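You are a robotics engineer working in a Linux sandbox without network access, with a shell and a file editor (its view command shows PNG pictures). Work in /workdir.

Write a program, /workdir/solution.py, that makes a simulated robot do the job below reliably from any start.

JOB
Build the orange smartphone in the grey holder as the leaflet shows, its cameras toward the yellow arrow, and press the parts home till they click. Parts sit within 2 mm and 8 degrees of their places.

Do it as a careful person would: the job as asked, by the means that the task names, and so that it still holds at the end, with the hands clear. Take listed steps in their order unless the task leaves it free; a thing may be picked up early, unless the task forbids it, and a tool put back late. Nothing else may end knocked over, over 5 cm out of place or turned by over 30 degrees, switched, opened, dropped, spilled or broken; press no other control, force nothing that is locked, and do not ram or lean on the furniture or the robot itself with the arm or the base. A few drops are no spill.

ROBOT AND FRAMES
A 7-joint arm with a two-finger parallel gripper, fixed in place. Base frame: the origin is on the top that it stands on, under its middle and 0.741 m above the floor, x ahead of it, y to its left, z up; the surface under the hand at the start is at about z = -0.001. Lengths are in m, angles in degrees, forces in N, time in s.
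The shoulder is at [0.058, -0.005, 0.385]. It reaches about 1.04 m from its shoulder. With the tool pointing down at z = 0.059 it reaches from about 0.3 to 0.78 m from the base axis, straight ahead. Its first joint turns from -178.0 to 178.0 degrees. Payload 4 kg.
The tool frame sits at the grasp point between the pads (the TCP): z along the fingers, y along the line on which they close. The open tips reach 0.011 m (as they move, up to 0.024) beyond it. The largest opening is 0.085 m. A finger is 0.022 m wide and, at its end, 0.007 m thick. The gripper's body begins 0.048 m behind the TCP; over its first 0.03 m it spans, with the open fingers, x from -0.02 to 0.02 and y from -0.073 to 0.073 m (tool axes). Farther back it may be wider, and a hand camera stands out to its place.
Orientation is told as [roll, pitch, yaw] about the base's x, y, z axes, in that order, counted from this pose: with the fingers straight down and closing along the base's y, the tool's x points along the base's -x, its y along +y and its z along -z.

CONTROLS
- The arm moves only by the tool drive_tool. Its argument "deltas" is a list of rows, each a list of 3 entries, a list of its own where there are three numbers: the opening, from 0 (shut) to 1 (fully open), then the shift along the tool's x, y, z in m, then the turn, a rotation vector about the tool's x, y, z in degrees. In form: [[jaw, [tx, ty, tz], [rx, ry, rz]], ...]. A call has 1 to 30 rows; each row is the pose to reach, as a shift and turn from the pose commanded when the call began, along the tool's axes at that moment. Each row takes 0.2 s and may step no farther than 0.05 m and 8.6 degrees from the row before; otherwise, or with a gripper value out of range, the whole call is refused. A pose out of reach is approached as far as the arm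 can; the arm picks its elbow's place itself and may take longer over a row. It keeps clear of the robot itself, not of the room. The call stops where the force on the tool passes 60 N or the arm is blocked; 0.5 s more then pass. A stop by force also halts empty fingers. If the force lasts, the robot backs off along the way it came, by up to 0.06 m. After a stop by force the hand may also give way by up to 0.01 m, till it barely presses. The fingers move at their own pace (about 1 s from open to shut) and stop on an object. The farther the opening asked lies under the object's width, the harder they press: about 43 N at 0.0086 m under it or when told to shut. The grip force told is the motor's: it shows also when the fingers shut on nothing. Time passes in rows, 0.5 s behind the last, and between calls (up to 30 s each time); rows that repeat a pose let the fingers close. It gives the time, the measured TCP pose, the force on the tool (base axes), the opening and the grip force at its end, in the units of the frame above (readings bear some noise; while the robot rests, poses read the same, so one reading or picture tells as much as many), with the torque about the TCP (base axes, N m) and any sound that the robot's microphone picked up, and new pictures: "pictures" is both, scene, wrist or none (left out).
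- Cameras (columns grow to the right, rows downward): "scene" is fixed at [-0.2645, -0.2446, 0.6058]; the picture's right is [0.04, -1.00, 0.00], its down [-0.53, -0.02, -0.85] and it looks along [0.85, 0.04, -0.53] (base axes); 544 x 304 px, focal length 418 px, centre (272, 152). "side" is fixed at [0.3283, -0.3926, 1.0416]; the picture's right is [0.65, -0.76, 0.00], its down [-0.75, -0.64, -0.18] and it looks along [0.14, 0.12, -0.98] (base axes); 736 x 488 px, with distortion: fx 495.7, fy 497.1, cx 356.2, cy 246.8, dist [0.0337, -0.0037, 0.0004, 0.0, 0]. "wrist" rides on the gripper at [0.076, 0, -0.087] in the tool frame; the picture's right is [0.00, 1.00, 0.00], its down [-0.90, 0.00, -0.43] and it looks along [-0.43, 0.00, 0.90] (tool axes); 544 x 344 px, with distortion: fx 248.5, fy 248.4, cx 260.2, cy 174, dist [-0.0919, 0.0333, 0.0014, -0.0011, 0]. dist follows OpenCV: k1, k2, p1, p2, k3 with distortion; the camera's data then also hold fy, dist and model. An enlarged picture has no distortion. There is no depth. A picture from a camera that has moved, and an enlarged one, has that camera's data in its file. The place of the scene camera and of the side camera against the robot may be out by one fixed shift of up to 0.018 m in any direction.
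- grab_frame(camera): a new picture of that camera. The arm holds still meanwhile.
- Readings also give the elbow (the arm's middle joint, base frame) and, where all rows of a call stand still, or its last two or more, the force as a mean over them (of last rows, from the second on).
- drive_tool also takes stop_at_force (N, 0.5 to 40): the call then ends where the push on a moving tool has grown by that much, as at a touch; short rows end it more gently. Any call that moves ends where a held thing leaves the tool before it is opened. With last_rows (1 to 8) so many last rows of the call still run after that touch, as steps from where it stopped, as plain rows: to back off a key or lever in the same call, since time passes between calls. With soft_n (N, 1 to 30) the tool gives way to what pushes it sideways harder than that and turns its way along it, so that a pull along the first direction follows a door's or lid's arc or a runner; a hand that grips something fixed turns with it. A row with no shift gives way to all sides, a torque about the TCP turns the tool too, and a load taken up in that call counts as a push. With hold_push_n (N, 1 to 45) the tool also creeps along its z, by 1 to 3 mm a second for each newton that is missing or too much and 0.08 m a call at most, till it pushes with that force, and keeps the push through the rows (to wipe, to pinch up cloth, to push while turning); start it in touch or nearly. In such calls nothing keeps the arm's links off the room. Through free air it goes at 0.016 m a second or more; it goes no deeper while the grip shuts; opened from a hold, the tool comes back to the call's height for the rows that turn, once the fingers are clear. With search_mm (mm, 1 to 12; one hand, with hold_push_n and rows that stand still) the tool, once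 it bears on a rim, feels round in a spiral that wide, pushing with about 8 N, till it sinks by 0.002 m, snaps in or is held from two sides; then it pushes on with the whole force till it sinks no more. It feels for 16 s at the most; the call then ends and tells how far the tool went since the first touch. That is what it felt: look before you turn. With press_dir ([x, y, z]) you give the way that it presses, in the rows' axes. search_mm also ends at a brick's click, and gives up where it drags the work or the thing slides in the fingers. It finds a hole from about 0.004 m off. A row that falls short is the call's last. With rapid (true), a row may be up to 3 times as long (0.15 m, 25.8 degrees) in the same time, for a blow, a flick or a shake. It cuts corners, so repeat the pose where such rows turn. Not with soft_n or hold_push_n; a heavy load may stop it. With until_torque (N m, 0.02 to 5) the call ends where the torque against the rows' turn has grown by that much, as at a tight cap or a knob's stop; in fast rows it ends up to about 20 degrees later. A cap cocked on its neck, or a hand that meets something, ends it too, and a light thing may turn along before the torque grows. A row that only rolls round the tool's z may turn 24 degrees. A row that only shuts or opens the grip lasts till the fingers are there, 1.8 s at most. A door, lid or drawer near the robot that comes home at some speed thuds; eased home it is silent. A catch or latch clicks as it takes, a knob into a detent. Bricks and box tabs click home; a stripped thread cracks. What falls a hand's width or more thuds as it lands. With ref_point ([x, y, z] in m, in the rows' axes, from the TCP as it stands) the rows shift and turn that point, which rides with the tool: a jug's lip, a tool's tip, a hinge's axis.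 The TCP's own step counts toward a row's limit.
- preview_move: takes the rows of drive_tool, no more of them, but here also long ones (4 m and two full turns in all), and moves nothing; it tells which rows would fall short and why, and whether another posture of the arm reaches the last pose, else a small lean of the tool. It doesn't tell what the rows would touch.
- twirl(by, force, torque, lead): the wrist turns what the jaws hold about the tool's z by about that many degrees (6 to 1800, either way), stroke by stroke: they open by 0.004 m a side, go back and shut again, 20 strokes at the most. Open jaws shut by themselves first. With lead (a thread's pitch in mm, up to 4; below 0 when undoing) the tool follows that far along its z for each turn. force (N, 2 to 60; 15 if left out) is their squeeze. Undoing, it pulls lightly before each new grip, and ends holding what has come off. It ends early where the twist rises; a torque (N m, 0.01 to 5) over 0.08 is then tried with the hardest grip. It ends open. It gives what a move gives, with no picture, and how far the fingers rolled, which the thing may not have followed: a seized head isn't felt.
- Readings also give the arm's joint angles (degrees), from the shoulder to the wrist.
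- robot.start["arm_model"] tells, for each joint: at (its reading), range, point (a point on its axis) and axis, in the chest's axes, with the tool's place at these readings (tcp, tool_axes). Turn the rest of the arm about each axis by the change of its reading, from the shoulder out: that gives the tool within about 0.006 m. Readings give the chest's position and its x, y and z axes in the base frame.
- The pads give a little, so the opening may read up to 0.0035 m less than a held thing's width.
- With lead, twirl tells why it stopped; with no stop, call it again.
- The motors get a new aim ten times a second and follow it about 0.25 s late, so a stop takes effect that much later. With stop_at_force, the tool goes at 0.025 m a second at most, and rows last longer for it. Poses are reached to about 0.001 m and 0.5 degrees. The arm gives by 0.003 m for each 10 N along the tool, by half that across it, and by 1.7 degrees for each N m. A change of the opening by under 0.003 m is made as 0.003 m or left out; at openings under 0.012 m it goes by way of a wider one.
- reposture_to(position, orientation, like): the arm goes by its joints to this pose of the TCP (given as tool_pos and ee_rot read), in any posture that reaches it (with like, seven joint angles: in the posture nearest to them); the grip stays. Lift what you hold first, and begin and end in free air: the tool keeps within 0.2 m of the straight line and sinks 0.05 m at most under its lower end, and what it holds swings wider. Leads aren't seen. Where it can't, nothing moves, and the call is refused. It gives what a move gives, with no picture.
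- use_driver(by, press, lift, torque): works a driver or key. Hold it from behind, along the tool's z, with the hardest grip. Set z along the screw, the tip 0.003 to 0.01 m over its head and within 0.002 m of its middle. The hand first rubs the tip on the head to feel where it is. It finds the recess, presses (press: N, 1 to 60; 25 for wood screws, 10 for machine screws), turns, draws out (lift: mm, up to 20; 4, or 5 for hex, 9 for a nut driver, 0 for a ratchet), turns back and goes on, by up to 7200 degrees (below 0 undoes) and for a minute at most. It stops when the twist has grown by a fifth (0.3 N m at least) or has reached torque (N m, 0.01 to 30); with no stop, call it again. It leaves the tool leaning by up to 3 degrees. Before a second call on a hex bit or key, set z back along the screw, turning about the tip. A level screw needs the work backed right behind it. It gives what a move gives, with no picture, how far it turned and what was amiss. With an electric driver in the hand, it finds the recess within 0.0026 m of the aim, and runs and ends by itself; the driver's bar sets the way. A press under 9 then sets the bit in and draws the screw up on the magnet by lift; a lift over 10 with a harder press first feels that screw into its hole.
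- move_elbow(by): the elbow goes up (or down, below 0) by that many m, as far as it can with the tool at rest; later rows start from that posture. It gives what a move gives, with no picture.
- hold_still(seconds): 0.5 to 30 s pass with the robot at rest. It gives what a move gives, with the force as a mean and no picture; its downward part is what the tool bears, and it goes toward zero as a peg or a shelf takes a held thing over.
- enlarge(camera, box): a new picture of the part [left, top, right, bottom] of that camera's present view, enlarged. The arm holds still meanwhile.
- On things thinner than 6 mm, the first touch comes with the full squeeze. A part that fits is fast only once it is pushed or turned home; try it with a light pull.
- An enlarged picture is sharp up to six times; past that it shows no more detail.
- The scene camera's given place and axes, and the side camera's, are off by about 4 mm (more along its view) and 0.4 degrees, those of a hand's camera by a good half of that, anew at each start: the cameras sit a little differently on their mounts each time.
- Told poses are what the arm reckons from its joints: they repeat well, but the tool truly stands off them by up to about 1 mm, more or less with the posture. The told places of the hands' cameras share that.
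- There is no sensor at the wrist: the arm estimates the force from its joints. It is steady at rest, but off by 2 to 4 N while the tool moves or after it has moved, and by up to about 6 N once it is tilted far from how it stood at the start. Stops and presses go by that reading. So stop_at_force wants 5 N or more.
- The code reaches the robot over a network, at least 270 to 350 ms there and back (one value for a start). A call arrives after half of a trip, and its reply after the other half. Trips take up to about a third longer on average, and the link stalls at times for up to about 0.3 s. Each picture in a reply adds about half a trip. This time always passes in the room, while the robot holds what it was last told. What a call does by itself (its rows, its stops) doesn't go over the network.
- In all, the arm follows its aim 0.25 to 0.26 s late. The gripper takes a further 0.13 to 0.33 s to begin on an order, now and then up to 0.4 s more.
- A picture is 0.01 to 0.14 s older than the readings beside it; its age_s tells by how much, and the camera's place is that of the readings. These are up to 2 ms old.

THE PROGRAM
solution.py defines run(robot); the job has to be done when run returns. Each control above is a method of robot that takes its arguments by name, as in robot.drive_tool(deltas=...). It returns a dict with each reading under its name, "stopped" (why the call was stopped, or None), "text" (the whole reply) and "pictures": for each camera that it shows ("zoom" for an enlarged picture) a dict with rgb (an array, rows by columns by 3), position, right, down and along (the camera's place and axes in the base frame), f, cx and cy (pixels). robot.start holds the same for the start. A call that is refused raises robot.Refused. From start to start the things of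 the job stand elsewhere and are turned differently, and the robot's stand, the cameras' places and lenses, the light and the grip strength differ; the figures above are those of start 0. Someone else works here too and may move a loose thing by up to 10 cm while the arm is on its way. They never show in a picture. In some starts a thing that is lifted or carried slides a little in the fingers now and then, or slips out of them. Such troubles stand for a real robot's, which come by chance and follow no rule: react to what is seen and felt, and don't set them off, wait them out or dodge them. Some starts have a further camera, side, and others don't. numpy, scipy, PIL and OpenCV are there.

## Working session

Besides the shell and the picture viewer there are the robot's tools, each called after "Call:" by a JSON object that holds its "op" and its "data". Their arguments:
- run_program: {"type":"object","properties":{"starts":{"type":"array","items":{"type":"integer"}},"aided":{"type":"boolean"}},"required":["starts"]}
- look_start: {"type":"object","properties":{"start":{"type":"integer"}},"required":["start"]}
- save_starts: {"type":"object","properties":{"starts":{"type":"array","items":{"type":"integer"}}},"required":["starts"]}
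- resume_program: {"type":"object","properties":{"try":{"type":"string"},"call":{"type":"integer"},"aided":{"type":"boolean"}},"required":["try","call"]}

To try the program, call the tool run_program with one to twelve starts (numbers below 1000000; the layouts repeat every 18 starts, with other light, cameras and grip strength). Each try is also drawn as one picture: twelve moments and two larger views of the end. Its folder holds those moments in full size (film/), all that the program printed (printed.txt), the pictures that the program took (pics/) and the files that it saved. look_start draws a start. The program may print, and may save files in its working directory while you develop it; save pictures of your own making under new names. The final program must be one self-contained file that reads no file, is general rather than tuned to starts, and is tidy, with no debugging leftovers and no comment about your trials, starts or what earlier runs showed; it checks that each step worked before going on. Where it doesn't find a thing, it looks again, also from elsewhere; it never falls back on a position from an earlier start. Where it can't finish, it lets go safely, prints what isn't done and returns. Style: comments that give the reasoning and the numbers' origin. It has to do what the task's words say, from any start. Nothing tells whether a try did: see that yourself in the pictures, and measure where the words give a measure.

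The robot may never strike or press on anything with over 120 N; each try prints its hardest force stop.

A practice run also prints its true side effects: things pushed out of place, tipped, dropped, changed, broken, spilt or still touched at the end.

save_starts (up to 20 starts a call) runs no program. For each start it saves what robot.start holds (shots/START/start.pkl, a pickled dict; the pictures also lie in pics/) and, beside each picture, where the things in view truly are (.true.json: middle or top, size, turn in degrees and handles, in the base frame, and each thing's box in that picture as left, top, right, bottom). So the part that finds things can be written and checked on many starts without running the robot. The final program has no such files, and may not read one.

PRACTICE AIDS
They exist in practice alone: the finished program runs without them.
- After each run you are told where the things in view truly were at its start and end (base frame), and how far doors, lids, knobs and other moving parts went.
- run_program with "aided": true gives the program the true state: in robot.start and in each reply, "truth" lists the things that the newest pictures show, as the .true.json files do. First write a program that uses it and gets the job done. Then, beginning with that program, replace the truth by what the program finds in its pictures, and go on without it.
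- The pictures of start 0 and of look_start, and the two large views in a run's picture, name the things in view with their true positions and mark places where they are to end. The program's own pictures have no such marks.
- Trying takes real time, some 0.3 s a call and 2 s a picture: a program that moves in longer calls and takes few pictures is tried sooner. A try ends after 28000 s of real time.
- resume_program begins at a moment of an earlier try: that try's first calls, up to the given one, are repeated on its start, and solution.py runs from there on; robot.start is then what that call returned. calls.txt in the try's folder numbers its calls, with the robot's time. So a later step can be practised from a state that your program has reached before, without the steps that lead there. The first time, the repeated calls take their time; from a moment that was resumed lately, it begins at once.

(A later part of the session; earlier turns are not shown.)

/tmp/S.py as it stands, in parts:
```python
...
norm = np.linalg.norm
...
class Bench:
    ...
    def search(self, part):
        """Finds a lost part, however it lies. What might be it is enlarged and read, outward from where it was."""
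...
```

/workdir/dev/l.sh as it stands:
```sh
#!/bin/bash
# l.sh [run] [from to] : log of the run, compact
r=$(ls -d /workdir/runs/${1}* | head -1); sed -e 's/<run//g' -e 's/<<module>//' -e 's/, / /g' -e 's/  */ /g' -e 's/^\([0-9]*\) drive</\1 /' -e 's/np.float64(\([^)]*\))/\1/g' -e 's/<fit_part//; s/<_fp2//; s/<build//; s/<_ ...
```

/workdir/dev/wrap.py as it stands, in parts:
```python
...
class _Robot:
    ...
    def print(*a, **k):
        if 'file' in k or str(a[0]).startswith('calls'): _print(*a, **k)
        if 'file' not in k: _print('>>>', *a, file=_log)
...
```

```bash
cd /workdir && python3 dev/s.py 040_start3 | tail -30; ls runs/040_start3
```

```text
040_start3 SURVEY@10[] z0.8 z2.8 SURVEY@139[]
139 frame: (y-90) [.6 -2.5 -0] z-0.6 NUDGE [.3 -1.9 -0] z-0.4 NUDGE [.3 -1.9 -0] z-0.6 NUDGE [.2 -1.8 -0] !frame does not go home as it lies
190 frame: (y-90)
203 frame: (y-90) [.3 -1.6 -0] z-1.4
240 headphone: (y-90) [.2 .1 1] z-1.7
267 earpiece: (y-90) ~0.8 ~1.9 ~0.9 [-.2 .2 -1] z-1.4
324 front cam: (y0 s-6) [-.2 .2 0] z-0.3 snap@12
358 rear came: (y0) [-.0 .1 1] z-0.3 snap@12 ~0.8
391 vibration: (y90) ~0.7 [.1 -.3 0] z-1.7
420 memory ca: (y90) [.3 -.3 -0] z-1.5
449 sim reade: (y90) [.1 -.2 1] z-1.7
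491 loudspeak: (y90) [.2 -.1 0] z-1.6
519 charging : (y0) [-.2 .3 -0] z-0.3 snap@12
552 main boar: (y90) ~1.0 [.3 -.1 1] z-0.2 snap@27
586 large shi: (y90) [-.3 -.0 1] z-0.2 snap@11
614 small shi: (y180 s6) [.2 .2 0] z-0.2 snap@13 ~0.8
645 battery: (y90 s8 L12) [.2 .4 0] z-0.1 snap@17
686 wide brac: (y90) [-.0 -.2 1] z-0.1 snap@18
722 narrow br: (y-90 s3 d4) tilt3@724 (y-90 s3 aside'tip3' d4)
735 narrow br: (y-90) tilt3@737 (y-90 aside'tip2')
749 narrow br: (y-90 s3) ~0.7 [-.2 .6 1] z-0.3 NUDGE [-.1 .1 -0] z-0.0 snap@14 pop@-1 z-0.1 NUDGE [-.3 .3 0] z-0.2 snap@14 pop@2 z-0.0 NUDGE [.1 .1 -0] z-0.2 snap@12 pop@-1 z-0.3 NUDGE [-.1 .3 -0] z-0.2 snap@15 pop@-0 !narrow bracket does not go home as it lies
850 narrow br: (y-90) [.1 .5 -0] z-0.1 snap@15 pop@-1 z-0.2 NUDGE [-.1 .1 0] z-0.3 snap@13 pop@-0 z-0.1 NUDGE [-.2 .4 -0] z-0.2 snap@12 pop@-0 z-0.2 NUDGE ~0.7 [.4 .1 -0] z-0.0 snap@14 pop@-0 z-0.2 NUDGE [.1 .0 -0] z-0.3 snap@13 pop@-2 !narrow bracket does not go home as it lies
937 narrow br: (y-90 s3) ~0.7 ~0.9 [-.1 .4 0] z-0.1 snap@13 pop@-1 z-0.3 NUDGE ~0.7 [-.3 .1 0] z-0.4 snap@15 pop@1 z-0.4 NUDGE [-.1 .3 -0] z-0.1 snap@13 pop@0 z-0.0 NUDGE [.2 .3 0] z-0.1 snap@15 pop@0 z-0.3 NUDGE [-.2 .2 -1] z-0.0 snap@14 pop@-0 !narrow bracket does not go home as it lies
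1027 narrow br: (y-90) ~0.7 [.2 .5 -0] z-0.2 snap@14
1062 orange co: (y90) ~0.9 [-.3 .1 1] z-0.1 NUDGE [-.4 -.6 -0] z-0.1 snap@13
1105 fingerpri: (y0) ~1.1 ~0.7 [.3 .1 0] snap@0/touch z-0.5
1135 camera gl: (y0) [-.1 -.2 -0] z0.1 snap@12 !The phone is built. !calls 1173 real 2369 cpu 169
calls.txt
film
film.png
log.txt
pics
printed.txt
solution.py
state
v
```

```bash
cd /workdir && dev/l.sh 040_start3 775 830; dev/l.sh 040_start3 1050 1062
```

```text
775 jog<place 9 t 1591.9 [345.2 43.7 43.8] [0.0 -0.2 146.7] F [0.5 0.6 1.3] o 52.8 35.2 
776 jog<settle<place 9 t 1594.5 [346.1 43.2 42.8] [0.0 -0.2 146.7] F [1.3 -0.7 -0.2] o 52.8 35.7 
777 jog<settle<place 9 t 1597.1 [345.4 44.1 43.5] [0.0 -0.2 146.7] F [0.5 1.7 0.3] o 52.8 36.0 
778 jog<settle<place 9 t 1599.7 [345.5 43.9 43.4] [0.0 -0.2 146.7] F [0.7 0.7 0.1] o 52.8 35.7 
779 look<place<attempt {box: [152 134 367 270]}
 # spot narrow bracket 779 [(0.79 [347.67 42.67 23.23 -123.57 0.44]) (0.27 [352.71 39.34 23.21 -123.47 0.61])] 0.0s
 # RES hold 779 [-0.16 -0.19 0.04] [-0.23 0.05 -0.27] o 52.8
 # fit locate frame [779] [389.72 15.01 15.76 -123.48 0.0] d [-0.23 0.0 0.0 -0.04 0.0]
780 jog<place 9 t 1603.6 [345.8 43.8 43.7] [0.0 -0.2 146.7] F [0.6 1.4 0.9] o 52.8 35.3 
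781 jog<settle<place 6 t 1605.6 [346.2 43.5 42.9] [0.0 -0.2 146.7] F [0.8 1.0 -0.2] o 52.8 35.5 
782 jog<settle<place 9 t 1608.2 [345.5 43.5 43.6] [0.0 -0.2 146.7] F [-0.4 0.3 0.1] o 52.8 35.3 
783 look<place<attempt {box: [151 134 366 270]}
 # spot narrow bracket 783 [(0.75 [347.65 42.24 23.43 -123.5 0.47]) (0.22 [344.15 45.07 23.44 -123.59 1.54])] 0.0s
 # RES hold 783 [-0.13 -0.19 0.04] [-0.25 -0.12 -0.2 ] o 52.8
 # fit locate frame [783] [389.66 14.84 15.76 -123.51 0.0] d [0.17 0.04 0.0 -0.03 0.0]
784 jog<place 9 t 1612.1 [345.7 43.7 43.5] [0.0 -0.2 146.7] F [-0.1 0.5 -0.1] o 52.8 35.4 
785 look<place<attempt {box: [152 134 367 270]}
 # spot narrow bracket 785 [(0.76 [347.87 42.47 23.33 -123.52 0.5]) (0.26 [343.91 44.59 23.34 -123.57 1.68])] 0.0s
 # RES hold 785 [-0.16 -0.19 0.04] [-0.3 -0.01 -0.22] o 52.8
 # fit locate frame [785] [389.6 14.91 15.76 -123.42 0.0] d [-0.03 -0.09 0.0 0.09 0.0]
786 grip<let_go<place 1 t 1614.5 [345.7 43.7 43.5] [0.0 -0.2 146.7] F [-0.5 0.8 0.3] o 56.8 0.0 
787 let_go<place 5 t 1616.3 [346.3 44.0 56.9] [0.0 -0.2 146.7] F [0.7 1.9 -0.2] o 56.8 0.0 
788 follow<travel<travel<look_down_on 7 t 1618.5 [309.9 66.3 78.3] [-0.1 -0.2 146.8] F [0.2 0.6 0.3] o 0.0 35.3 [9 42 -8 142 -55 -6 7] 
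789 look<look_down_on<inspect<g<seat_part {box: [186 64 330 155]}
 # spot narrow bracket 789 [(0.99 [348.8 41.55 20.96 -122.0 0.03])] 0.1s
 # fit locate frame [789] [390.09 14.36 15.76 -123.16 0.0] d [0.19 0.72 0.0 0.26 0.0]
 # RES shift 0.7
 # RES inspect 789 narrow bracket [-0.18 0.56 1.4 1.16 0.0]
790 follow<travel<travel<feel 7 t 1621.9 [348.8 41.5 64.4] [0.1 0.3 148.3] F [-0.6 1.7 0.5] o 0.0 35.3 [8 44 0 136 -52 -1 12] 
791 follow<move<travel<travel 4 t 1623.5 [349.0 42.4 53.2] [0.1 -0.2 147.8] F [0.3 0.8 0.2] o 0.0 35.4 [6 46 -3 136 -52 -3 11] 
792 touch<feel<g<put_finger_on 15 {stop_at_force: 6.0} t 1626.1 [349.5 42.1 48.4] [0.1 -0.1 147.8] F [0.1 0.4 1.0] o 0.0 33.8 row 9y 
 # RES feel 792 z 24.86 off -0.30
793 nudge<g<seat_part 5 t 1627.9 [348.6 42.6 48.3] [0.0 -0.1 146.8] F [0.5 0.3 6.5] o 0.0 33.4 
794 nudge<g<seat_part 18 t 1632.3 [349.0 42.3 48.1] [-0.1 -0.1 146.3] F [-0.1 0.6 8.1] o 0.0 34.0 
795 rise<nudge<g<seat_part 5 t 1634.1 [348.8 42.1 57.2] [0.0 -0.2 146.4] F [0.3 2.0 1.0] o 0.0 34.9 
 # RES nudge 795
796 follow<travel<travel<look_down_on 7 t 1636.3 [310.7 66.0 79.1] [0.0 0.1 146.4] F [0.3 0.9 1.1] o 0.0 34.9 [9 41 -7 142 -55 -6 6] 
797 look<look_down_on<inspect<g<seat_part {box: [187 65 330 155]}
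 # spot narrow bracket 797 [(0.98 [348.42 41.68 20.97 -123.63 0.05])] 0.1s
 # fit locate frame [797] [390.07 14.23 15.76 -123.24 0.0] d [0.11 0.05 0.0 -0.08 0.0]
 # RES inspect 797 narrow bracket [-0.13 0.13 1.4 -0.39 0.0]
798 follow<travel<travel<feel 7 t 1639.8 [348.1 42.0 63.9] [-0.1 0.1 146.9] F [-1.0 1.2 0.2] o 0.0 34.7 [8 44 -1 136 -51 -1 10] 
799 follow<move<travel<travel 4 t 1641.4 [348.1 41.4 53.3] [-0.1 0.1 146.9] F [-0.5 1.0 -0.1] o 0.0 35.3 [5 46 -4 136 -51 -4 10] 
800 touch<feel<g<put_finger_on 15 {stop_at_force: 6.0} t 1644.1 [348.4 41.9 48.7] [-0.1 0.1 146.9] F [0.5 1.5 2.1] o 0.0 33.6 row 9y 
 # RES feel 800 z 25.16 off -0.00
801 press<seat_part 2 t 1645.3 [348.6 42.0 48.3] [-0.1 0.2 146.9] F [-0.2 1.8 8.8] o 0.0 33.7 
802 press<seat_part 2 t 1646.5 [348.6 42.0 47.0] [-0.2 0.2 146.9] F [-0.9 0.2 13.9] o 0.0 34.0 {heard: snap}
803 press<seat_part 2 t 1647.7 [348.7 42.1 46.9] [0.1 0.1 146.8] F [-0.1 -0.8 24.5] o 0.0 33.6 
804 press<seat_part 6 t 1649.7 [348.0 42.2 56.2] [0.2 -0.1 146.8] F [0.1 0.9 -1.1] o 0.0 35.3 {heard: pop}
805 follow<travel<travel<feel 6 t 1651.7 [348.5 41.1 63.7] [0.1 -0.1 146.3] F [0.0 0.1 -1.0] o 0.0 35.4 [8 44 0 136 -51 0 10] 
806 follow<move<travel<travel 4 t 1653.3 [349.0 41.7 54.2] [0.1 -0.1 146.3] F [-0.9 1.0 0.0] o 0.0 35.3 [6 46 -3 136 -51 -3 9] 
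807 touch<feel<g<put_finger_on 15 {stop_at_force: 6.0} t 1656.1 [348.7 41.8 48.6] [0.1 -0.1 146.3] F [-0.6 2.4 0.6] o 0.0 33.6 row 10 
 # RES feel 807 z 25.06 off -0.10
808 nudge<g<seat_part 5 t 1657.9 [349.0 42.0 48.4] [0.0 0.0 146.8] F [-0.4 1.6 4.8] o 0.0 33.8 
809 nudge<g<seat_part 18 t 1662.3 [348.8 42.0 48.2] [0.0 0.0 146.8] F [-0.5 1.8 7.5] o 0.0 33.9 
810 rise<nudge<g<seat_part 5 t 1664.1 [348.0 42.0 57.2] [0.1 0.0 146.8] F [1.3 0.3 0.0] o 0.0 35.3 
 # RES nudge 810
811 follow<travel<travel<look_down_on 7 t 1666.3 [310.5 65.6 79.2] [0.1 0.0 146.8] F [0.2 0.6 -0.4] o 0.0 35.3 [10 41 -6 142 -53 -5 6] 
812 look<look_down_on<inspect<g<seat_part {box: [187 64 329 155]}
 # spot narrow bracket 812 [(0.99 [348.49 42.01 20.97 -123.07 0.04])] 0.1s
 # fit locate frame [812] [389.95 14.51 15.76 -123.26 0.0] d [-0.17 -0.25 0.0 -0.02 0.0]
 # RES inspect 812 narrow bracket [-0.26 0.26 1.4 0.19 0.0]
813 follow<travel<travel<feel 7 t 1669.8 [348.3 41.9 63.6] [0.1 0.0 146.8] F [-1.2 1.0 -0.6] o 0.0 35.3 [8 44 0 136 -50 0 9] 
814 follow<move<travel<travel 4 t 1671.4 [347.8 42.4 53.9] [-0.2 -0.1 146.5] F [0.6 1.2 -0.9] o 0.0 35.2 [5 46 -4 136 -50 -4 9] 
815 touch<feel<g<put_finger_on 15 {stop_at_force: 6.0} t 1674.1 [348.8 42.7 48.5] [-0.2 -0.1 146.5] F [-1.4 0.9 1.0] o 0.0 34.3 row 9y 
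 # RES feel 815 z 24.96 off -0.20
816 press<seat_part 2 t 1675.3 [348.5 42.5 48.1] [-0.3 0.1 146.5] F [-0.1 0.5 8.4] o 0.0 33.8 
817 press<seat_part 2 t 1676.5 [348.5 42.7 47.3] [-0.3 -0.1 146.5] F [-0.6 0.7 13.9] o 0.0 34.2 {heard: snap}
818 press<seat_part 2 t 1677.7 [348.5 42.7 47.2] [-0.4 -0.1 146.4] F [-1.3 0.5 22.5] o 0.0 33.8 
819 press<seat_part 6 t 1679.7 [348.4 42.8 56.6] [-0.2 -0.1 146.5] F [1.1 0.9 1.6] o 0.0 35.4 {heard: pop}
820 follow<travel<travel<feel 6 t 1681.7 [348.3 41.9 63.1] [-0.3 -0.1 147.0] F [-1.0 0.0 -0.8] o 0.0 34.9 [7 44 -1 136 -50 -1 9] 
821 follow<move<travel<travel 4 t 1683.3 [347.9 42.2 54.4] [0.2 0.0 147.0] F [0.8 2.9 0.9] o 0.0 35.6 [6 46 -3 136 -50 -3 8] 
822 touch<feel<g<put_finger_on 15 {stop_at_force: 6.0} t 1686.0 [348.6 41.3 48.7] [0.2 0.0 147.0] F [-1.1 1.0 1.8] o 0.0 33.3 row 9y 
 # RES feel 822 z 25.16 off -0.00
823 nudge<g<seat_part 5 t 1687.8 [348.2 41.8 48.5] [0.2 0.1 147.0] F [0.3 -0.8 2.9] o 0.0 33.6 
824 nudge<g<seat_part 18 t 1692.2 [348.5 41.3 48.2] [0.1 0.1 146.5] F [-0.2 1.1 7.7] o 0.0 33.6 
825 rise<nudge<g<seat_part 5 t 1694.0 [348.5 41.2 57.2] [0.2 0.1 146.5] F [-1.3 0.7 -0.1] o 0.0 35.2 
 # RES nudge 825
826 follow<travel<travel<look_down_on 7 t 1696.2 [309.5 66.3 79.8] [0.2 0.1 146.5] F [-0.8 0.0 -0.1] o 0.0 35.5 [11 41 -6 142 -53 -5 4] 
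827 look<look_down_on<inspect<g<seat_part {box: [186 63 328 153]}
 # spot narrow bracket 827 [(0.99 [348.17 41.93 20.97 -123.54 0.04])] 0.1s
 # fit locate frame [827] [389.92 14.69 15.76 -123.2 0.0] d [-0.13 -0.12 0.0 0.05 0.0]
 # RES inspect 827 narrow bracket [0.08 0.15 1.4 -0.33 0.0]
828 follow<travel<travel<feel 7 t 1699.7 [348.5 42.0 63.1] [-0.1 0.0 146.8] F [-0.1 3.0 0.2] o 0.0 35.3 [7 44 -1 136 -49 -1 8] 
829 follow<move<travel<travel 4 t 1701.3 [347.6 42.6 53.6] [-0.1 0.0 146.8] F [0.2 0.7 -0.9] o 0.0 35.3 [5 46 -4 136 -48 -4 8] 
830 touch<feel<g<put_finger_on 15 {stop_at_force: 6.0} t 1703.9 [348.0 43.2 48.5] [-0.1 -0.1 146.8] F [-0.2 1.3 0.3] o 0.0 33.5 row 9y 
 # RES feel 830 z 24.96 off -0.20
1050 grip<let_go<place 1 t 2135.6 [348.2 42.0 43.8] [-0.2 0.2 146.2] F [-1.3 1.6 0.7] o 56.4 0.0 
1051 let_go<place 5 t 2137.4 [348.3 42.4 57.1] [-0.2 0.2 146.2] F [-0.3 2.2 0.1] o 56.4 0.2 
1052 follow<travel<travel<look_down_on 7 t 2139.6 [310.7 66.5 79.0] [0.2 0.3 146.6] F [0.0 0.8 -0.2] o 0.0 35.5 [12 41 -4 142 -41 -4 -8] 
1053 look<look_down_on<inspect<g<seat_part {box: [187 65 329 155]}
 # spot narrow bracket 1053 [(0.99 [349.16 41.86 20.97 -123.85 0.05])] 0.1s
 # fit locate frame [1053] [390.49 14.59 15.76 -123.67 0.0] d [0.02 0.7 0.0 -0.36 0.0]
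 # RES shift 0.7
 # RES inspect 1053 narrow bracket [0.21 0.48 1.4 -0.18 0.0]
1054 follow<travel<travel<feel 7 t 2143.1 [348.3 42.4 63.5] [-0.2 -0.3 146.2] F [0.2 2.8 -0.7] o 0.0 35.5 [8 44 0 136 -37 0 -4] 
1055 follow<move<travel<travel 4 t 2144.7 [349.0 43.3 53.7] [0.1 0.1 146.2] F [-1.1 1.4 0.8] o 0.0 35.8 [7 46 -2 136 -38 -2 -5] 
1056 touch<feel<g<put_finger_on 15 {stop_at_force: 6.0} t 2147.3 [349.2 42.8 48.5] [0.1 0.1 146.2] F [-0.1 2.8 2.8] o 0.0 34.2 row 9y 
 # RES feel 1056 z 24.96 off -0.20
1057 press<seat_part 2 t 2148.5 [349.3 42.9 48.2] [0.1 0.2 146.2] F [-0.4 2.5 8.5] o 0.0 33.8 
1058 press<seat_part 2 t 2149.7 [348.9 42.8 47.1] [0.1 0.1 146.2] F [-1.0 2.1 14.5] o 0.0 34.4 {heard: snap}
1059 press<seat_part 2 t 2150.9 [348.9 42.8 47.0] [0.1 0.2 146.1] F [-1.6 0.1 22.9] o 0.0 34.2 
1060 press<seat_part 6 t 2152.9 [348.9 42.9 56.0] [0.1 0.1 146.2] F [1.0 0.6 -1.0] o 0.0 35.6 
1061 follow<travel<travel<look_down_on 7 t 2155.1 [353.8 39.9 120.0] [0.1 0.1 146.2] F [-0.1 0.7 -0.5] o 0.0 35.9 [19 34 15 135 -34 14 -7] 
1062 look<look_down_on<audit {box: [117 0 403 180]}
 # fit locate frame [1062] [390.37 14.64 15.76 -123.49 0.0] d [0.02 -0.13 0.0 0.18 0.0]
 # RES ====== orange cover call 1062 real 2159
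 # RES plan orange cover 0 [220.3 -207.92 -8.24 74.64 0.0] (w 59 yaw 90 shift 0.0 lean 0 foot 0 turn 0 doubts 0)
```

```bash
cd /workdir && python3 dev/s.py 040_start8 | grep -E 'pop'; grep -n "pop" runs/040_start8/log.txt | cut -c1-60; cat dev/wrap.py
```

```text
640 battery: (y-90) [.4 .5 -0] z-0.2 snap@10 pop@-0 z-0.2 NUDGE ~0.7 [-.6 -.2 -1] z-0.2 snap@10 pop@-1 z-0.3 NUDGE ~0.9 [.5 .3 0] z-0.1 snap@9
1046:676 drive<press<seat_part<fit_part<_fp2 6  t 1423.6 [56
1068:691 drive<press<seat_part<fit_part<_fp2 6  t 1455.3 [57

# ---- DEV WRAPPER
import pickle, sys, time, traceback, os
np.set_printoptions(precision=2, suppress=True, linewidth=200)
_log = open('log.txt', 'w', buffering=1); _N = [0]; TRUTH = {}
def show(T): return str(np.r_[T[:3, 3], yaw_of(T), tilt_of(T)].round(2).tolist())
def dbg(*a): print('   #', *a, file=_log)
class _Robot:
    def __init__(s, r):
        s._r = r; s.start = r.start; s.Refused = r.Refused
        for t in r.start.get('truth') or []: TRUTH[t['name']] = t
    def __getattr__(s, n):
        def call(**k):
            _N[0] += 1
            if _N[0] > CFG.get('calls', 9e9) or time.time() - _T0 > CFG.get('real', 9e9): raise SystemExit('limit')
            who = '<'.join(f.name for f in traceback.extract_stack()[::-1][1:7] if f.name not in ('command', '_drive2', '_pick2'))
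            try: r = getattr(s._r, n)(**k)
            except s.Refused as e: print(_N[0], n, who, 'REFUSED', e, file=_log); raise
            for t in r.get('truth') or []: TRUTH[t['name']] = t
            o = {a: b for a, b in k.items() if a not in ('deltas', 'camera', 'position', 'orientation', 'like')}
            if 'tool_pos' in r:
                extra = {a: b for a, b in r.items() if a not in s.start and a not in ('truth', 'pictures') and 'mean' not in a and 'joints allow' not in a and 'stopped' not in a}
                odd = [l for l in r['text'].split('\n') if l.split(':')[0] not in r and not l.startswith('stopped')]
                if odd: extra['TEXT'] = odd
                print(_N[0], who, len(k.get('deltas', [])), o or '', 't', r['time'], (np.array(r['tool_pos']) * 1000).round(1).tolist(), r['ee_rot'], 'F', r['contact_force'], 'o', round(r['opening'] * 1000, 1), r['gripper_force'],
                      np.round(r['joint angles']).astype(int).tolist() if 'travel' in who else '', (r['stopped'] or '')[11:50], extra or '', file=_log)
            else: print(_N[0], who, o, file=_log)
            return r
        return call
os.makedirs('v', exist_ok=True)
_look = Arm.look
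def _look2(s, *a, **k):
    v = _look(s, *a, **k); v.n = _N[0]; v.tool = s.T
    d = dict(v.__dict__); d['rgb'] = np.clip(v.rgb + .5, 0, 255).astype(np.uint8); pickle.dump(d, open(f'v/{v.n}.pkl', 'wb'))
    return v
Arm.look = _look2
def draw(v, model, T):
    if not hasattr(v, 'im'): v.im = np.ascontiguousarray(np.clip(v.rgb[..., ::-1], 0, 255).astype(np.uint8))
    P = carry(T, edges_of(model, T, v.T[:3, 3])[0])
    for p in v.pixels(P)[v.shows(P)]: cv2.circle(v.im, tuple(int(round(x * 16)) for x in p), 10, (0, 255, 255), -1, cv2.LINE_AA, 4)
    cv2.putText(v.im, str(getattr(v, 'n', 0)), (4, 18), 0, .6, (255, 0, 255), 2); cv2.imwrite(f'v/{getattr(v, "n", 0)}.jpg', v.im)
_fit = fit
def fit(model, views, T, *a, **k):
    R, share = _fit(model, views, T, *a, **k)
    who = traceback.extract_stack()[-2].name
    if who != 'spot':
        dbg('fit', who, model.name, [getattr(v, 'n', 0) for v in views], show(R), 'd', (inv(T) @ R)[:3, 3], turn_of(inv(T) @ R), 'share %.2f' % share)
        for v in views: draw(v, model, R)
    return R, share
_spot = spot
def spot(view, model, *a, **k):
    t = time.process_time(); S = _spot(view, model, *a, **k)
    if S and S[0].score > .25 and not any(f.name in ("survey", "find_holder", "search", "readings", "audit") for f in traceback.extract_stack()): dbg('spot', model.name, getattr(view, 'n', 0), [(round(float(s.score), 2), show(s.T)) for s in S[:2]], '%.1fs' % (time.process_time() - t)); draw(view, model, S[0].T)
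    return S
def _wrap(cls, name, after):
    f = getattr(cls, name)
    def g(s, *a, **k):
        r = f(s, *a, **k); after(s, r, *a); return r
    setattr(cls, name, g)
_wrap(Job, 'plan', lambda s, h, step: dbg('RES plan', step.part.name, ([step.part] + step.part.overturned).index(s.bench.shape(step.part)), show(s.at[step.part]), h and ('w', h.grip.width, 'yaw', round(yaw_of(h.grip.T)), 'shift', round(float(h.grip.shift), 1), 'lean', h.grip.lean, 'foot 0', 'turn', 0 if h.direct else f'tip{h.release:.0f}', 'doubts', int(s.bench.doubts(s.at[step.part] @ h.grip.T)))))
_wrap(Job, 'inspect', lambda s, m, step: dbg('RES inspect', _N[0], step.part.name, show(inv(s.seat(step)) @ s.at[step.part])))
_loc = Job.locate
def _loc2(s, base, view):
    T = s.at[base]; _loc(s, base, view); d = inv(T) @ s.at[base]; draw(view, base, s.at[base])
    dbg('fit locate', base.name, [view.n], show(s.at[base]), 'd', show(d))
    if norm(d[:2, 3]) > .7 and base is not HOLDER: dbg('RES shift %.1f' % norm(d[:2, 3]))
Job.locate = _loc2
_wrap(Job, 'nudge', lambda s, m, step: dbg('RES nudge', _N[0]))
_wrap(Job, 'feel', lambda s, z, T, d: dbg('RES feel', _N[0], 'z %.2f off %.2f' % (z, z - T[2, 3])))
_wrap(Job, 'check_hold', lambda s, r, v: dbg('RES hold', v.n, (s.hold.grip.T @ s.hold.T)[:3, 3], turn_of(s.hold.grip.T @ s.hold.T), 'o %.1f' % s.arm.opening))
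_wrap(Bench, 'search', lambda s, r, p: dbg('RES search', _N[0], show(s.at[p]), 'cpu %.0f' % time.process_time()))
_wrap(Bench, 'examine', lambda s, r, p: dbg('RES examine', r.n, ([p] + p.overturned).index(s.shape(p)), show(s.at[p])))
_wrap(Bench, 'readings', lambda s, r, p, v, *a: (dbg('readings', v.n, [(round(float(x.score), 2), ([p] + p.overturned).index(x.shape), show(x.T)) for x in r[:2]]), r and draw(v, r[0].shape, r[0].T)))
_wrap(Job, 'drag_out', lambda s, r, p: dbg('RES drag'))
_wrap(Job, 'swing', lambda s, r, p: dbg('RES swing'))
_wrap(Bench, 'survey', lambda s, r, *a: dbg('RES survey', _N[0], 'missing', [x.name for x in a[0] if x not in s.at], 'cpu %.0f' % time.process_time()))
MODELS = {m.name: m for m in [HOLDER] + [x.part for x in STEPS]}
_fp = Job.fit_part; _ALL = list(STEPS)
def _fp2(s, step):
    os.makedirs('state', exist_ok=True)
    pickle.dump(dict(at={m.name: T for m, T in s.at.items()}, built=[_ALL.index(x) for x in s.built], clicked=[_ALL.index(x) for x in s.clicked], steps=[_ALL.index(x) for x in STEPS], table=s.bench.table, mount=s.arm.mount, jaw=s.arm.jaw, stands={m.name: b for m, b in s.bench.stands.items()}, last={m.name: b for m, b in s.bench.last.items()}, n=_N[0], mats=np.packbits(s.bench.mats > 0), fallen=[m.name for m in s.bench.fallen],
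                     start=_START[0], over=[({k: x for k, x in v.__dict__.items() if k not in ('rgb', 'im')}, a) for v, a in s.bench.overviews]), open(f'state/{_N[0]}.pkl', 'wb'))
    dbg('RES ======', step.part.name, 'call', _N[0], 'real %.0f' % (time.time() - _T0))
    if os.path.exists('/workdir/STOP') or step.part.name == CFG.get('stop'): raise SystemExit('stop')
    _TRIES[step] = _TRIES.get(step, 0) + 1
    if _TRIES[step] > CFG.get('tries', 99):
        if step.part is FRAME or not CFG.get('skip'): raise SystemExit('tries')
        print('SKIP'); STEPS[:] = [x for x in STEPS if x is not step and x.base is not step.part]; return
    return _fp(s, step)
_TRIES = {}
Job.fit_part = _fp2
_START = [None]; _T0 = time.time()
import json
CFG = json.load(open('/workdir/dev/cfg.json'))
_prep = Job.prepare
def _prep2(s):
    if not _STATE: return _prep(s)
    d = _STATE[0]; s.arm.read(_STATE[1]); s.arm.mount, s.arm.jaw, s.bench.table = d['mount'], d['jaw'], d['table']; s.bench.stands, s.bench.last = ({MODELS[k]: b for k, b in d[f].items()} for f in ('stands', 'last'))
    s.at.update({MODELS[k]: T for k, T in d['at'].items()}); s.built, s.clicked, STEPS[:] = ([_ALL[k] for k in d[f]] for f in ('built', 'clicked', 'steps'))
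    s.bench.mats = np.unpackbits(d['mats'])[:s.bench.mats.size].reshape(s.bench.mats.shape) - .5; s.bench.fallen = {MODELS[k] for k in d['fallen']}
    for vd, a in d['over']:
        v = View.__new__(View); v.__dict__ = vd; s.bench.overviews.append((v, a))
Job.prepare = _prep2
_STATE = []
_run0 = run
def _run(robot):
    if 'wrist' not in robot.start.get('pictures', {}):
        d = pickle.load(open(CFG['state'], 'rb')); _STATE[:] = d, robot.start; robot.start = d['start']; _N[0] = d['n']
    _START[0] = robot.start
    if CFG.get('only'): STEPS[:] = [x for x in STEPS if any(k in x.part.name for k in CFG['only'])]
    _run0(robot)
def run(robot):
    t = time.time()
    global print
    _print = print
    def print(*a, **k):
        if 'file' in k or str(a[0]).startswith('calls'): _print(*a, **k)
        if 'file' not in k: _print('>>>', *a, file=_log)
    try: _run(_Robot(robot))
    except BaseException: print(traceback.format_exc()[-100:]); dbg(traceback.format_exc())
    print('calls', _N[0], 'real %.0f cpu %.0f' % (time.time() - t, time.process_time()))
import builtins; print = builtins.print
# forced drops for testing the recovery: cfg "drop" = chance per first carry
_rng = np.random.default_rng(); _DROP = [None, set()]
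_drive = Arm.drive; _pick = Job.pick
def _pick2(s, step):
    _DROP[0] = None
    if step not in _DROP[1] and _rng.random() < CFG.get('drop', 0):
        _DROP[1].add(step); _DROP[0] = int(_rng.choice([_rng.integers(2, 8), _rng.integers(8, 24), _rng.integers(8, 24), _rng.integers(24, 45)]))
    _pick(s, step)
def _drive2(s, poses, rest=3, **o):
    if _DROP[0] is not None and s.holds() and s.opening > s.jaw + 5 and len(poses) > 1:
        if _DROP[0] < len(poses):
            k, _DROP[0] = _DROP[0], None; dbg('RES drop')
            steps = [inv(s.T) @ T for T in (poses + poses[-1:] * 3)[:k + 4]]
            s.command('drive_tool', True, deltas=[[(s.jaw if j <= k else min(s.opening + 8, OPEN)) / OPEN, (S[:3, 3] / 1000).tolist(), turn_of(S).tolist()] for j, S in enumerate(steps)])
            s.stopped = 'the held thing left the tool'; raise Trouble('forced')
        _DROP[0] -= len(poses)
    _drive(s, poses, rest, **o)
if CFG.get('drop'): Arm.drive = _drive2; Job.pick = _pick2
```

```bash
cd /workdir && for s in 12 13; do python3 dev/s.py 040_start$s -q | cut -c1-400; done; dev/l.sh 040_start12 711 760 | grep -v '# spot\|# RES hold'
```

```text
040_start12 SURVEY@6[] z0.1 z-5.6 SURVEY@130[]
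604 battery: (y-90 s-8 L-16 aside'tip-16')
657 wide brac: (y-90) tilt6@660 (y-90 aside'tip-3')
711 narrow br: (y-90 s-3 d5) ~0.7 [-.5 .1 0] z-0.2 snap@23 !headphone jack has left its seat !earpiece has left its seat
797 earpiece: S@804 [.2 -1.6 2] z0.7 NUDGE [.3 .2 1] z-1.5
822 orange co: (y-90) [.3 -.1 -1] z0.0 NUDGE [.2 .1 -0] z-0.0 snap@23
887 camera gl: (y-90) [.1 .1 0] z0.3 snap@15 !The phone is built. !calls 921 real 1871 cpu 168
040_start13 SURVEY@9[] z1.2 z-4.9 SURVEY@95[]
574 narrow br: (y-90 d5) tilt3@576 (y-90 aside'tip3' d5)
587 narrow br: (y-90) ~0.9 ~1.1 ~1.2 ~0.9 [-.5 -1.4 -0] z-0.0 NUDGE [-.0 .2 1] z-0.1 snap@20 !headphone jack has left its seat !vibration motor has left its seat !memory card reader has left its seat
687 headphone: S@714 tilt90@716 (y0 L55 aside'tip55') tilt90@722 z-1.5 DRAG S@761 (y90 s-6) tilt90@763 (y180 s4 aside'tip55') tilt90@768
783 headphone: (y90 s6 d4) back@786 (y0 aside'tip0' d2) back@792 (y0 aside'tip0' d2)
802 headphone: (y0 L65 aside'tip-57') back@804 (y0 L65 aside'tip-57')
817 headphone: (y-90 s-6) back@819 (y-90 aside'tip0') back@821 (y-90 aside'tip0')
834 headphone: (y-90 s3 L65 aside'tip-57') back@836 (y90 L65 aside'tip-57')
848 headphone: (y90 s6) [.1 .1 -0] z-1.6 ~1.0 !earpiece has left its seat
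895 earpiece: S@899 ~1.0 [-.2 1.2 0] z0.9 NUDGE [-.0 .8 0] z-1.3
917 vibration: S@924 [.2 -1.4 0] z1.0 NUDGE [.0 -.7 0] z-0.4 z0.4 NUDGE [.0 -.1 0] z-0.5 z0.6 NUDGE [.0 -.1 0] z-0.4 z0.5 NUDGE [.0 -.0 0] z-0.4 !vibration motor does not go home as it lies
982 vibration: z2.4 DRAG S@993 z1.0 DRAG S@1004 z1.1 DRAG S@1035 tilt10@1037 z1.2 DRAG S@1046 (y180 s-6) !fingers missed vibration motor
1054 vibration: !vibration motor is not where it was
1057 vibration: S@1064 !vibration motor is not where it was
1067 vibration: S@1074 (y180 s-6) !hand met something
1080 vibration: !vibration motor is not where it was
1083 vibration: !                                                        ^^^^^^^^^^ !calls 1101 real 2701 cpu 521
711 look<audit<attempt {box: [231 134 321 191]}
 # RES ====== narrow bracket call 711 real 1468
 # RES plan narrow bracket 0 [302.26 -303.41 0.31 -135.65 0.0] (w 52.6 yaw -90 shift -2.8 lean 0 foot 0 turn 0 doubts 5)
712 follow<travel<travel<approach 13 t 1452.7 [304.0 -305.3 61.6] [-0.2 -0.2 134.4] F [-0.8 0.2 2.3] o 83.2 0.0 [-49 47 3 118 -9 16 14] 
713 look<examine<g<approach<pick {box: [186 139 327 228]}
 # readings 713 [(0.91 0 [302.29 -303.07 -1.59 -135.29 0.66]) (0.91 0 [302.3 -303.07 -1.59 -135.29 0.66])]
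 # fit examine narrow bracket [713] [302.33 -303.1 -1.55 -135.48 0.06] d [-0. 0.06 0.04] [-0.06 -0.01 -0.19] share 1.00
 # RES examine 713 0 [302.33 -303.1 -1.55 -135.48 0.0]
 # RES plan narrow bracket 0 [302.33 -303.1 -1.55 -135.48 0.0] (w 52.6 yaw -90 shift -2.8 lean 0 foot 0 turn 0 doubts 5)
714 follow<pick 7 t 1456.0 [304.2 -305.6 22.8] [0.2 0.0 134.4] F [-1.2 -1.0 2.8] o 58.4 0.0 
715 touch<pick 22 {stop_at_force: 6.0} t 1459.7 [303.9 -305.0 13.5] [0.1 0.0 134.5] F [-0.2 0.1 2.9] o 58.4 0.4 row 14 
 # fit pick narrow bracket [713] [302.36 -303.13 -1.49 -135.48 0.06] d [ 0. 0. -0.] [-0.06 -0.01 0. ] share 1.00
716 jog<settle<pick 6 t 1461.7 [304.0 -304.9 18.8] [0.2 0.0 134.4] F [-0.5 -0.8 0.5] o 58.4 0.0 
717 grip<pick 1 t 1463.2 [304.0 -305.0 18.8] [0.2 0.0 134.4] F [-0.4 -0.7 0.6] o 54.1 0.0 
718 grip<pick 1 t 1464.8 [304.0 -305.0 19.0] [0.2 0.0 134.4] F [-0.5 -0.7 0.7] o 52.5 38.8 
719 pick<attempt 9 t 1467.4 [303.9 -304.9 61.4] [0.2 0.0 134.4] F [-0.9 0.1 0.8] o 52.5 38.8 
720 follow<travel<travel<place 13 t 1470.9 [297.9 -89.7 63.3] [0.0 -0.1 132.5] F [-0.4 -0.8 0.2] o 52.5 38.4 [-24 45 -4 143 -23 -8 -3] 
721 follow<move<travel<travel 4 t 1472.5 [297.9 -89.8 49.1] [0.0 -0.1 132.5] F [-1.4 0.2 0.1] o 52.5 38.7 [-25 48 -6 142 -23 -11 -4] 
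722 look<place<attempt {box: [146 143 362 279]}
 # fit locate frame [722] [330.61 -124.39 14.36 -137.06 0.0] d [-0.18 0.13 0.0 0.24 0.0]
723 jog<place 9 t 1476.4 [298.7 -89.8 41.5] [0.0 -0.1 132.5] F [-1.7 -0.1 1.2] o 52.5 38.8 
724 jog<settle<place 9 t 1479.0 [298.6 -89.7 42.6] [0.0 -0.1 132.5] F [-0.9 -0.9 1.3] o 52.5 39.0 
725 jog<settle<place 6 t 1481.0 [298.3 -89.8 41.6] [0.0 -0.1 132.5] F [-0.9 -0.7 0.6] o 52.5 38.9 
726 jog<settle<place 6 t 1483.0 [298.8 -89.6 42.7] [0.0 -0.1 132.5] F [-1.1 -0.6 0.6] o 52.5 38.7 
727 jog<settle<place 9 t 1485.6 [298.4 -89.5 42.2] [0.0 -0.1 132.5] F [-0.2 -0.1 1.0] o 52.5 39.2 
728 look<place<attempt {box: [141 146 369 291]}
 # fit locate frame [728] [330.74 -124.3 14.36 -136.76 0.0] d [-0.15 0.02 0.0 0.3 0.0]
729 jog<place 9 t 1489.5 [298.4 -90.1 41.8] [0.0 -0.1 133.1] F [-0.4 0.1 1.6] o 52.5 38.7 
730 jog<settle<place 9 t 1492.1 [298.1 -88.9 42.0] [0.0 -0.1 133.1] F [-0.7 0.6 0.4] o 52.5 38.8 
731 jog<settle<place 9 t 1494.7 [298.2 -90.3 41.5] [0.0 -0.1 133.1] F [0.7 0.4 1.3] o 52.5 39.0 
732 jog<settle<place 9 t 1497.3 [298.2 -89.6 42.8] [0.0 -0.1 133.1] F [-0.8 -0.1 1.2] o 52.5 38.8 
733 jog<settle<place 6 t 1499.3 [298.6 -89.6 41.7] [0.0 -0.1 133.1] F [0.1 -0.4 0.5] o 52.5 38.8 
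734 look<place<attempt {box: [141 147 370 292]}
 # fit locate frame [734] [330.65 -124.22 14.36 -136.47 0.0] d [0.0 -0.12 0.0 0.29 0.0]
735 jog<place 9 t 1503.1 [297.3 -89.1 42.0] [0.1 -0.2 133.1] F [-0.2 2.8 -0.1] o 52.5 38.3 
736 jog<settle<place 9 t 1505.7 [298.2 -89.8 42.0] [0.0 -0.1 133.1] F [0.4 0.4 0.8] o 52.5 38.6 
737 look<place<attempt {box: [141 147 369 291]}
 # fit locate frame [737] [330.84 -124.3 14.36 -136.92 0.0] d [-0.08 0.18 0.0 -0.45 0.0]
738 jog<place 9 t 1509.5 [298.7 -89.5 42.3] [0.0 -0.1 133.1] F [-0.2 -0.5 1.0] o 52.5 38.5 
739 look<place<attempt {box: [142 147 370 291]}
 # fit locate frame [739] [330.65 -124.11 14.36 -136.8 0.0] d [0.01 -0.26 0.0 0.12 0.0]
740 jog<place 9 t 1513.4 [298.0 -89.6 42.5] [0.0 -0.1 133.1] F [-1.1 -1.0 1.3] o 52.5 39.0 
741 jog<settle<place 6 t 1515.4 [298.2 -89.9 41.3] [0.0 0.0 133.1] F [-0.1 -0.7 1.0] o 52.5 38.6 
742 jog<settle<place 9 t 1518.0 [298.5 -89.6 41.7] [0.0 0.0 133.1] F [2.0 -2.7 2.3] o 52.5 38.8 
743 look<place<attempt {box: [141 148 370 292]}
 # fit locate frame [743] [331.01 -124.21 14.36 -137.1 0.0] d [-0.19 0.31 0.0 -0.3 0.0]
744 jog<place 9 t 1521.9 [297.8 -89.3 42.6] [0.0 -0.1 133.1] F [-0.5 -0.9 2.9] o 52.5 38.9 
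745 jog<settle<place 9 t 1524.5 [299.3 -89.2 42.0] [0.1 0.0 133.1] F [-0.4 -2.7 2.0] o 52.5 39.4 
746 jog<settle<place 9 t 1527.1 [298.8 -88.8 42.3] [0.0 -0.1 133.1] F [0.4 -1.4 2.2] o 52.5 38.6 
747 jog<settle<place 9 t 1529.7 [298.9 -89.6 42.0] [0.0 -0.1 133.1] F [1.0 -1.6 1.3] o 52.5 39.0 
748 look<place<attempt {box: [141 147 369 292]}
 # fit locate frame [748] [330.61 -124.24 14.36 -137.28 0.0] d [0.31 -0.25 0.0 -0.18 0.0]
749 jog<place 9 t 1533.6 [298.2 -89.5 42.0] [-0.1 0.1 133.0] F [-0.3 -0.2 1.2] o 52.5 38.8 
750 look<place<attempt {box: [141 147 369 291]}
 # fit locate frame [750] [330.54 -124.13 14.36 -137.16 0.0] d [-0.03 -0.12 0.0 0.12 0.0]
751 grip<let_go<place 1 t 1536.1 [298.3 -89.6 42.0] [-0.1 0.1 133.0] F [-0.2 -0.2 1.2] o 56.8 0.0 
752 let_go<place 5 t 1538.0 [298.2 -89.3 54.5] [-0.1 0.1 133.0] F [-0.7 -1.1 -0.2] o 56.8 0.1 
753 follow<travel<travel<look_down_on 6 t 1540.0 [300.2 -64.0 78.0] [-0.1 0.1 132.9] F [-0.6 0.3 0.5] o 0.0 31.9 [-18 42 -4 144 -25 -6 -6] 
754 look<look_down_on<inspect<g<seat_part {box: [219 117 358 204]}
 # fit locate frame [754] [330.44 -124.87 14.36 -137.11 0.0] d [0.58 0.47 0.0 0.05 0.0]
 # RES shift 0.7
 # RES inspect 754 narrow bracket [-0.49 0.11 1.4 0.2 0.0]
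755 follow<travel<travel<feel 6 t 1543.2 [296.2 -87.7 62.4] [-0.1 0.1 132.9] F [0.0 1.0 1.3] o 0.0 31.8 [-24 45 -5 143 -22 -9 -4] 
756 follow<move<travel<travel 4 t 1544.8 [296.6 -88.3 52.7] [0.2 -0.3 132.9] F [1.4 0.3 1.7] o 0.0 32.3 [-24 47 -5 143 -22 -10 -4] 
757 touch<feel<g<put_finger_on 15 {stop_at_force: 6.0} t 1547.8 [297.1 -88.8 47.1] [0.2 -0.3 132.9] F [0.2 -1.3 1.9] o 0.0 30.0 row 11 
 # RES feel 757 z 23.56 off -0.20
758 press<seat_part 2 t 1549.0 [296.9 -88.9 46.8] [0.1 -0.1 133.0] F [1.6 -1.5 8.6] o 0.0 29.9 
759 press<seat_part 2 t 1550.2 [296.9 -88.7 46.7] [0.2 -0.2 132.9] F [0.3 -1.7 17.2] o 0.0 29.5 
760 press<seat_part 2 t 1551.4 [296.9 -88.8 45.3] [0.2 -0.2 132.9] F [-0.1 -1.7 22.6] o 0.0 30.0 {heard: snap}
```

```bash
cd /workdir && cat > dev/cpl.py <<'E'
import sys,glob,re,numpy as np,collections
D=collections.defaultdict(list);F=collections.defaultdict(list);N=collections.defaultdict(list)
for r in sorted(glob.glob(f'/workdir/runs/{sys.argv[1]}*')):
    part=None;inplace=False;k=0
    for l in open(r+'/log.txt'):
        if m:=re.search(r'# RES ====== (.*) call',l): part=m[1];k=0
        elif m:=re.match(r'\d+ (\S+)',l):
            inplace=m[1].startswith('look<_look2<place') or ('look' in m[1] and '<place' in m[1])
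            if inplace: k+=1
            if 'jog' in m[1] and 'place' in m[1]:
                F[part].append(eval(re.search(r' F (\[[^]]*\])',l)[1]))
            if 'grip<let_go<place' in m[1]: N[part].append(k)
        elif inplace and k>2 and (m:=re.search(r'fit locate .* d (\[.*\])',l)): D[part].append(eval(m[1]))
for p in F:
    d=np.array(D[p]).reshape(-1,5);f=np.array(F[p])
    print('%-22s n%3d rms'%(p,len(d)),np.sqrt((d**2).mean(0))[[0,1,3]].round(2) if len(d) else '','Fxy>2.5: %.2f'%(np.linalg.norm(f[:,:2],axis=1)>2.5).mean(),'looks',N[p])
E
python3 dev/cpl.py 040
```

```text
frame                  n 25 rms [0.21 0.44 0.08] Fxy>2.5: 0.00 looks [2, 7, 3, 9, 2, 2, 4, 3, 5, 4, 4, 4]
headphone jack         n 13 rms [0.18 0.09 0.1 ] Fxy>2.5: 0.02 looks [2, 2, 2, 2, 5, 3, 2, 6, 2, 3, 4, 2, 4]
earpiece               n 24 rms [0.66 0.19 0.56] Fxy>2.5: 0.02 looks [5, 3, 2, 8, 2, 4, 10, 3, 2, 3, 4]
front camera           n  9 rms [0.17 0.14 0.12] Fxy>2.5: 0.06 looks [6, 2, 4, 2, 2, 3, 3, 3, 2, 2, 2]
rear camera            n 12 rms [0.18 0.11 0.11] Fxy>2.5: 0.05 looks [2, 3, 3, 2, 5, 3, 4, 3, 3, 3, 3]
vibration motor        n  7 rms [0.12 0.15 0.03] Fxy>2.5: 0.15 looks [3, 3, 2, 2, 2, 2, 3, 3, 4, 2, 3]
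memory card reader     n 14 rms [0.1  0.23 0.02] Fxy>2.5: 0.03 looks [2, 10, 3, 2, 3, 2, 2, 4, 2, 2, 4]
sim reader             n 16 rms [0.17 0.16 0.04] Fxy>2.5: 0.08 looks [2, 3, 3, 4, 3, 4, 6, 2, 5, 4, 2]
loudspeaker            n 20 rms [0.13 0.12 0.06] Fxy>2.5: 0.01 looks [5, 4, 3, 4, 4, 5, 2, 3, 3, 4, 5]
charging port board    n 18 rms [0.18 0.13 0.19] Fxy>2.5: 0.03 looks [3, 3, 4, 4, 2, 5, 3, 4, 7, 3]
main board             n 22 rms [0.12 0.14 0.05] Fxy>2.5: 0.01 looks [4, 7, 3, 4, 7, 6, 3, 3, 3, 2]
large shield           n 19 rms [0.11 0.2  0.08] Fxy>2.5: 0.15 looks [3, 3, 4, 4, 4, 3, 3, 4, 6, 5]
small shield           n 11 rms [0.09 0.11 0.04] Fxy>2.5: 0.07 looks [3, 4, 2, 5, 2, 4, 3, 3, 2, 3]
battery                n 25 rms [0.11 0.13 0.09] Fxy>2.5: 0.07 looks [3, 5, 4, 5, 3, 6, 5, 4, 6, 4]
wide bracket           n 24 rms [0.13 0.15 0.13] Fxy>2.5: 0.05 looks [7, 5, 3, 4, 2, 5, 5, 4, 4, 5]
narrow bracket         n 30 rms [0.24 0.23 0.35] Fxy>2.5: 0.15 looks [4, 8, 10, 2, 4, 2, 6, 3, 2, 5, 3, 5, 2]
orange cover           n  0 rms  Fxy>2.5: 0.15 looks [3, 4, 7, 3, 4, 7, 4, 7]
fingerprint sensor     n 14 rms [0.15 0.26 0.33] Fxy>2.5: 0.02 looks [5, 2, 8, 2, 5, 4, 2, 2]
camera glass           n 21 rms [0.12 0.14 0.18] Fxy>2.5: 0.13 looks [3, 4, 3, 4, 6, 3, 6, 8]
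```

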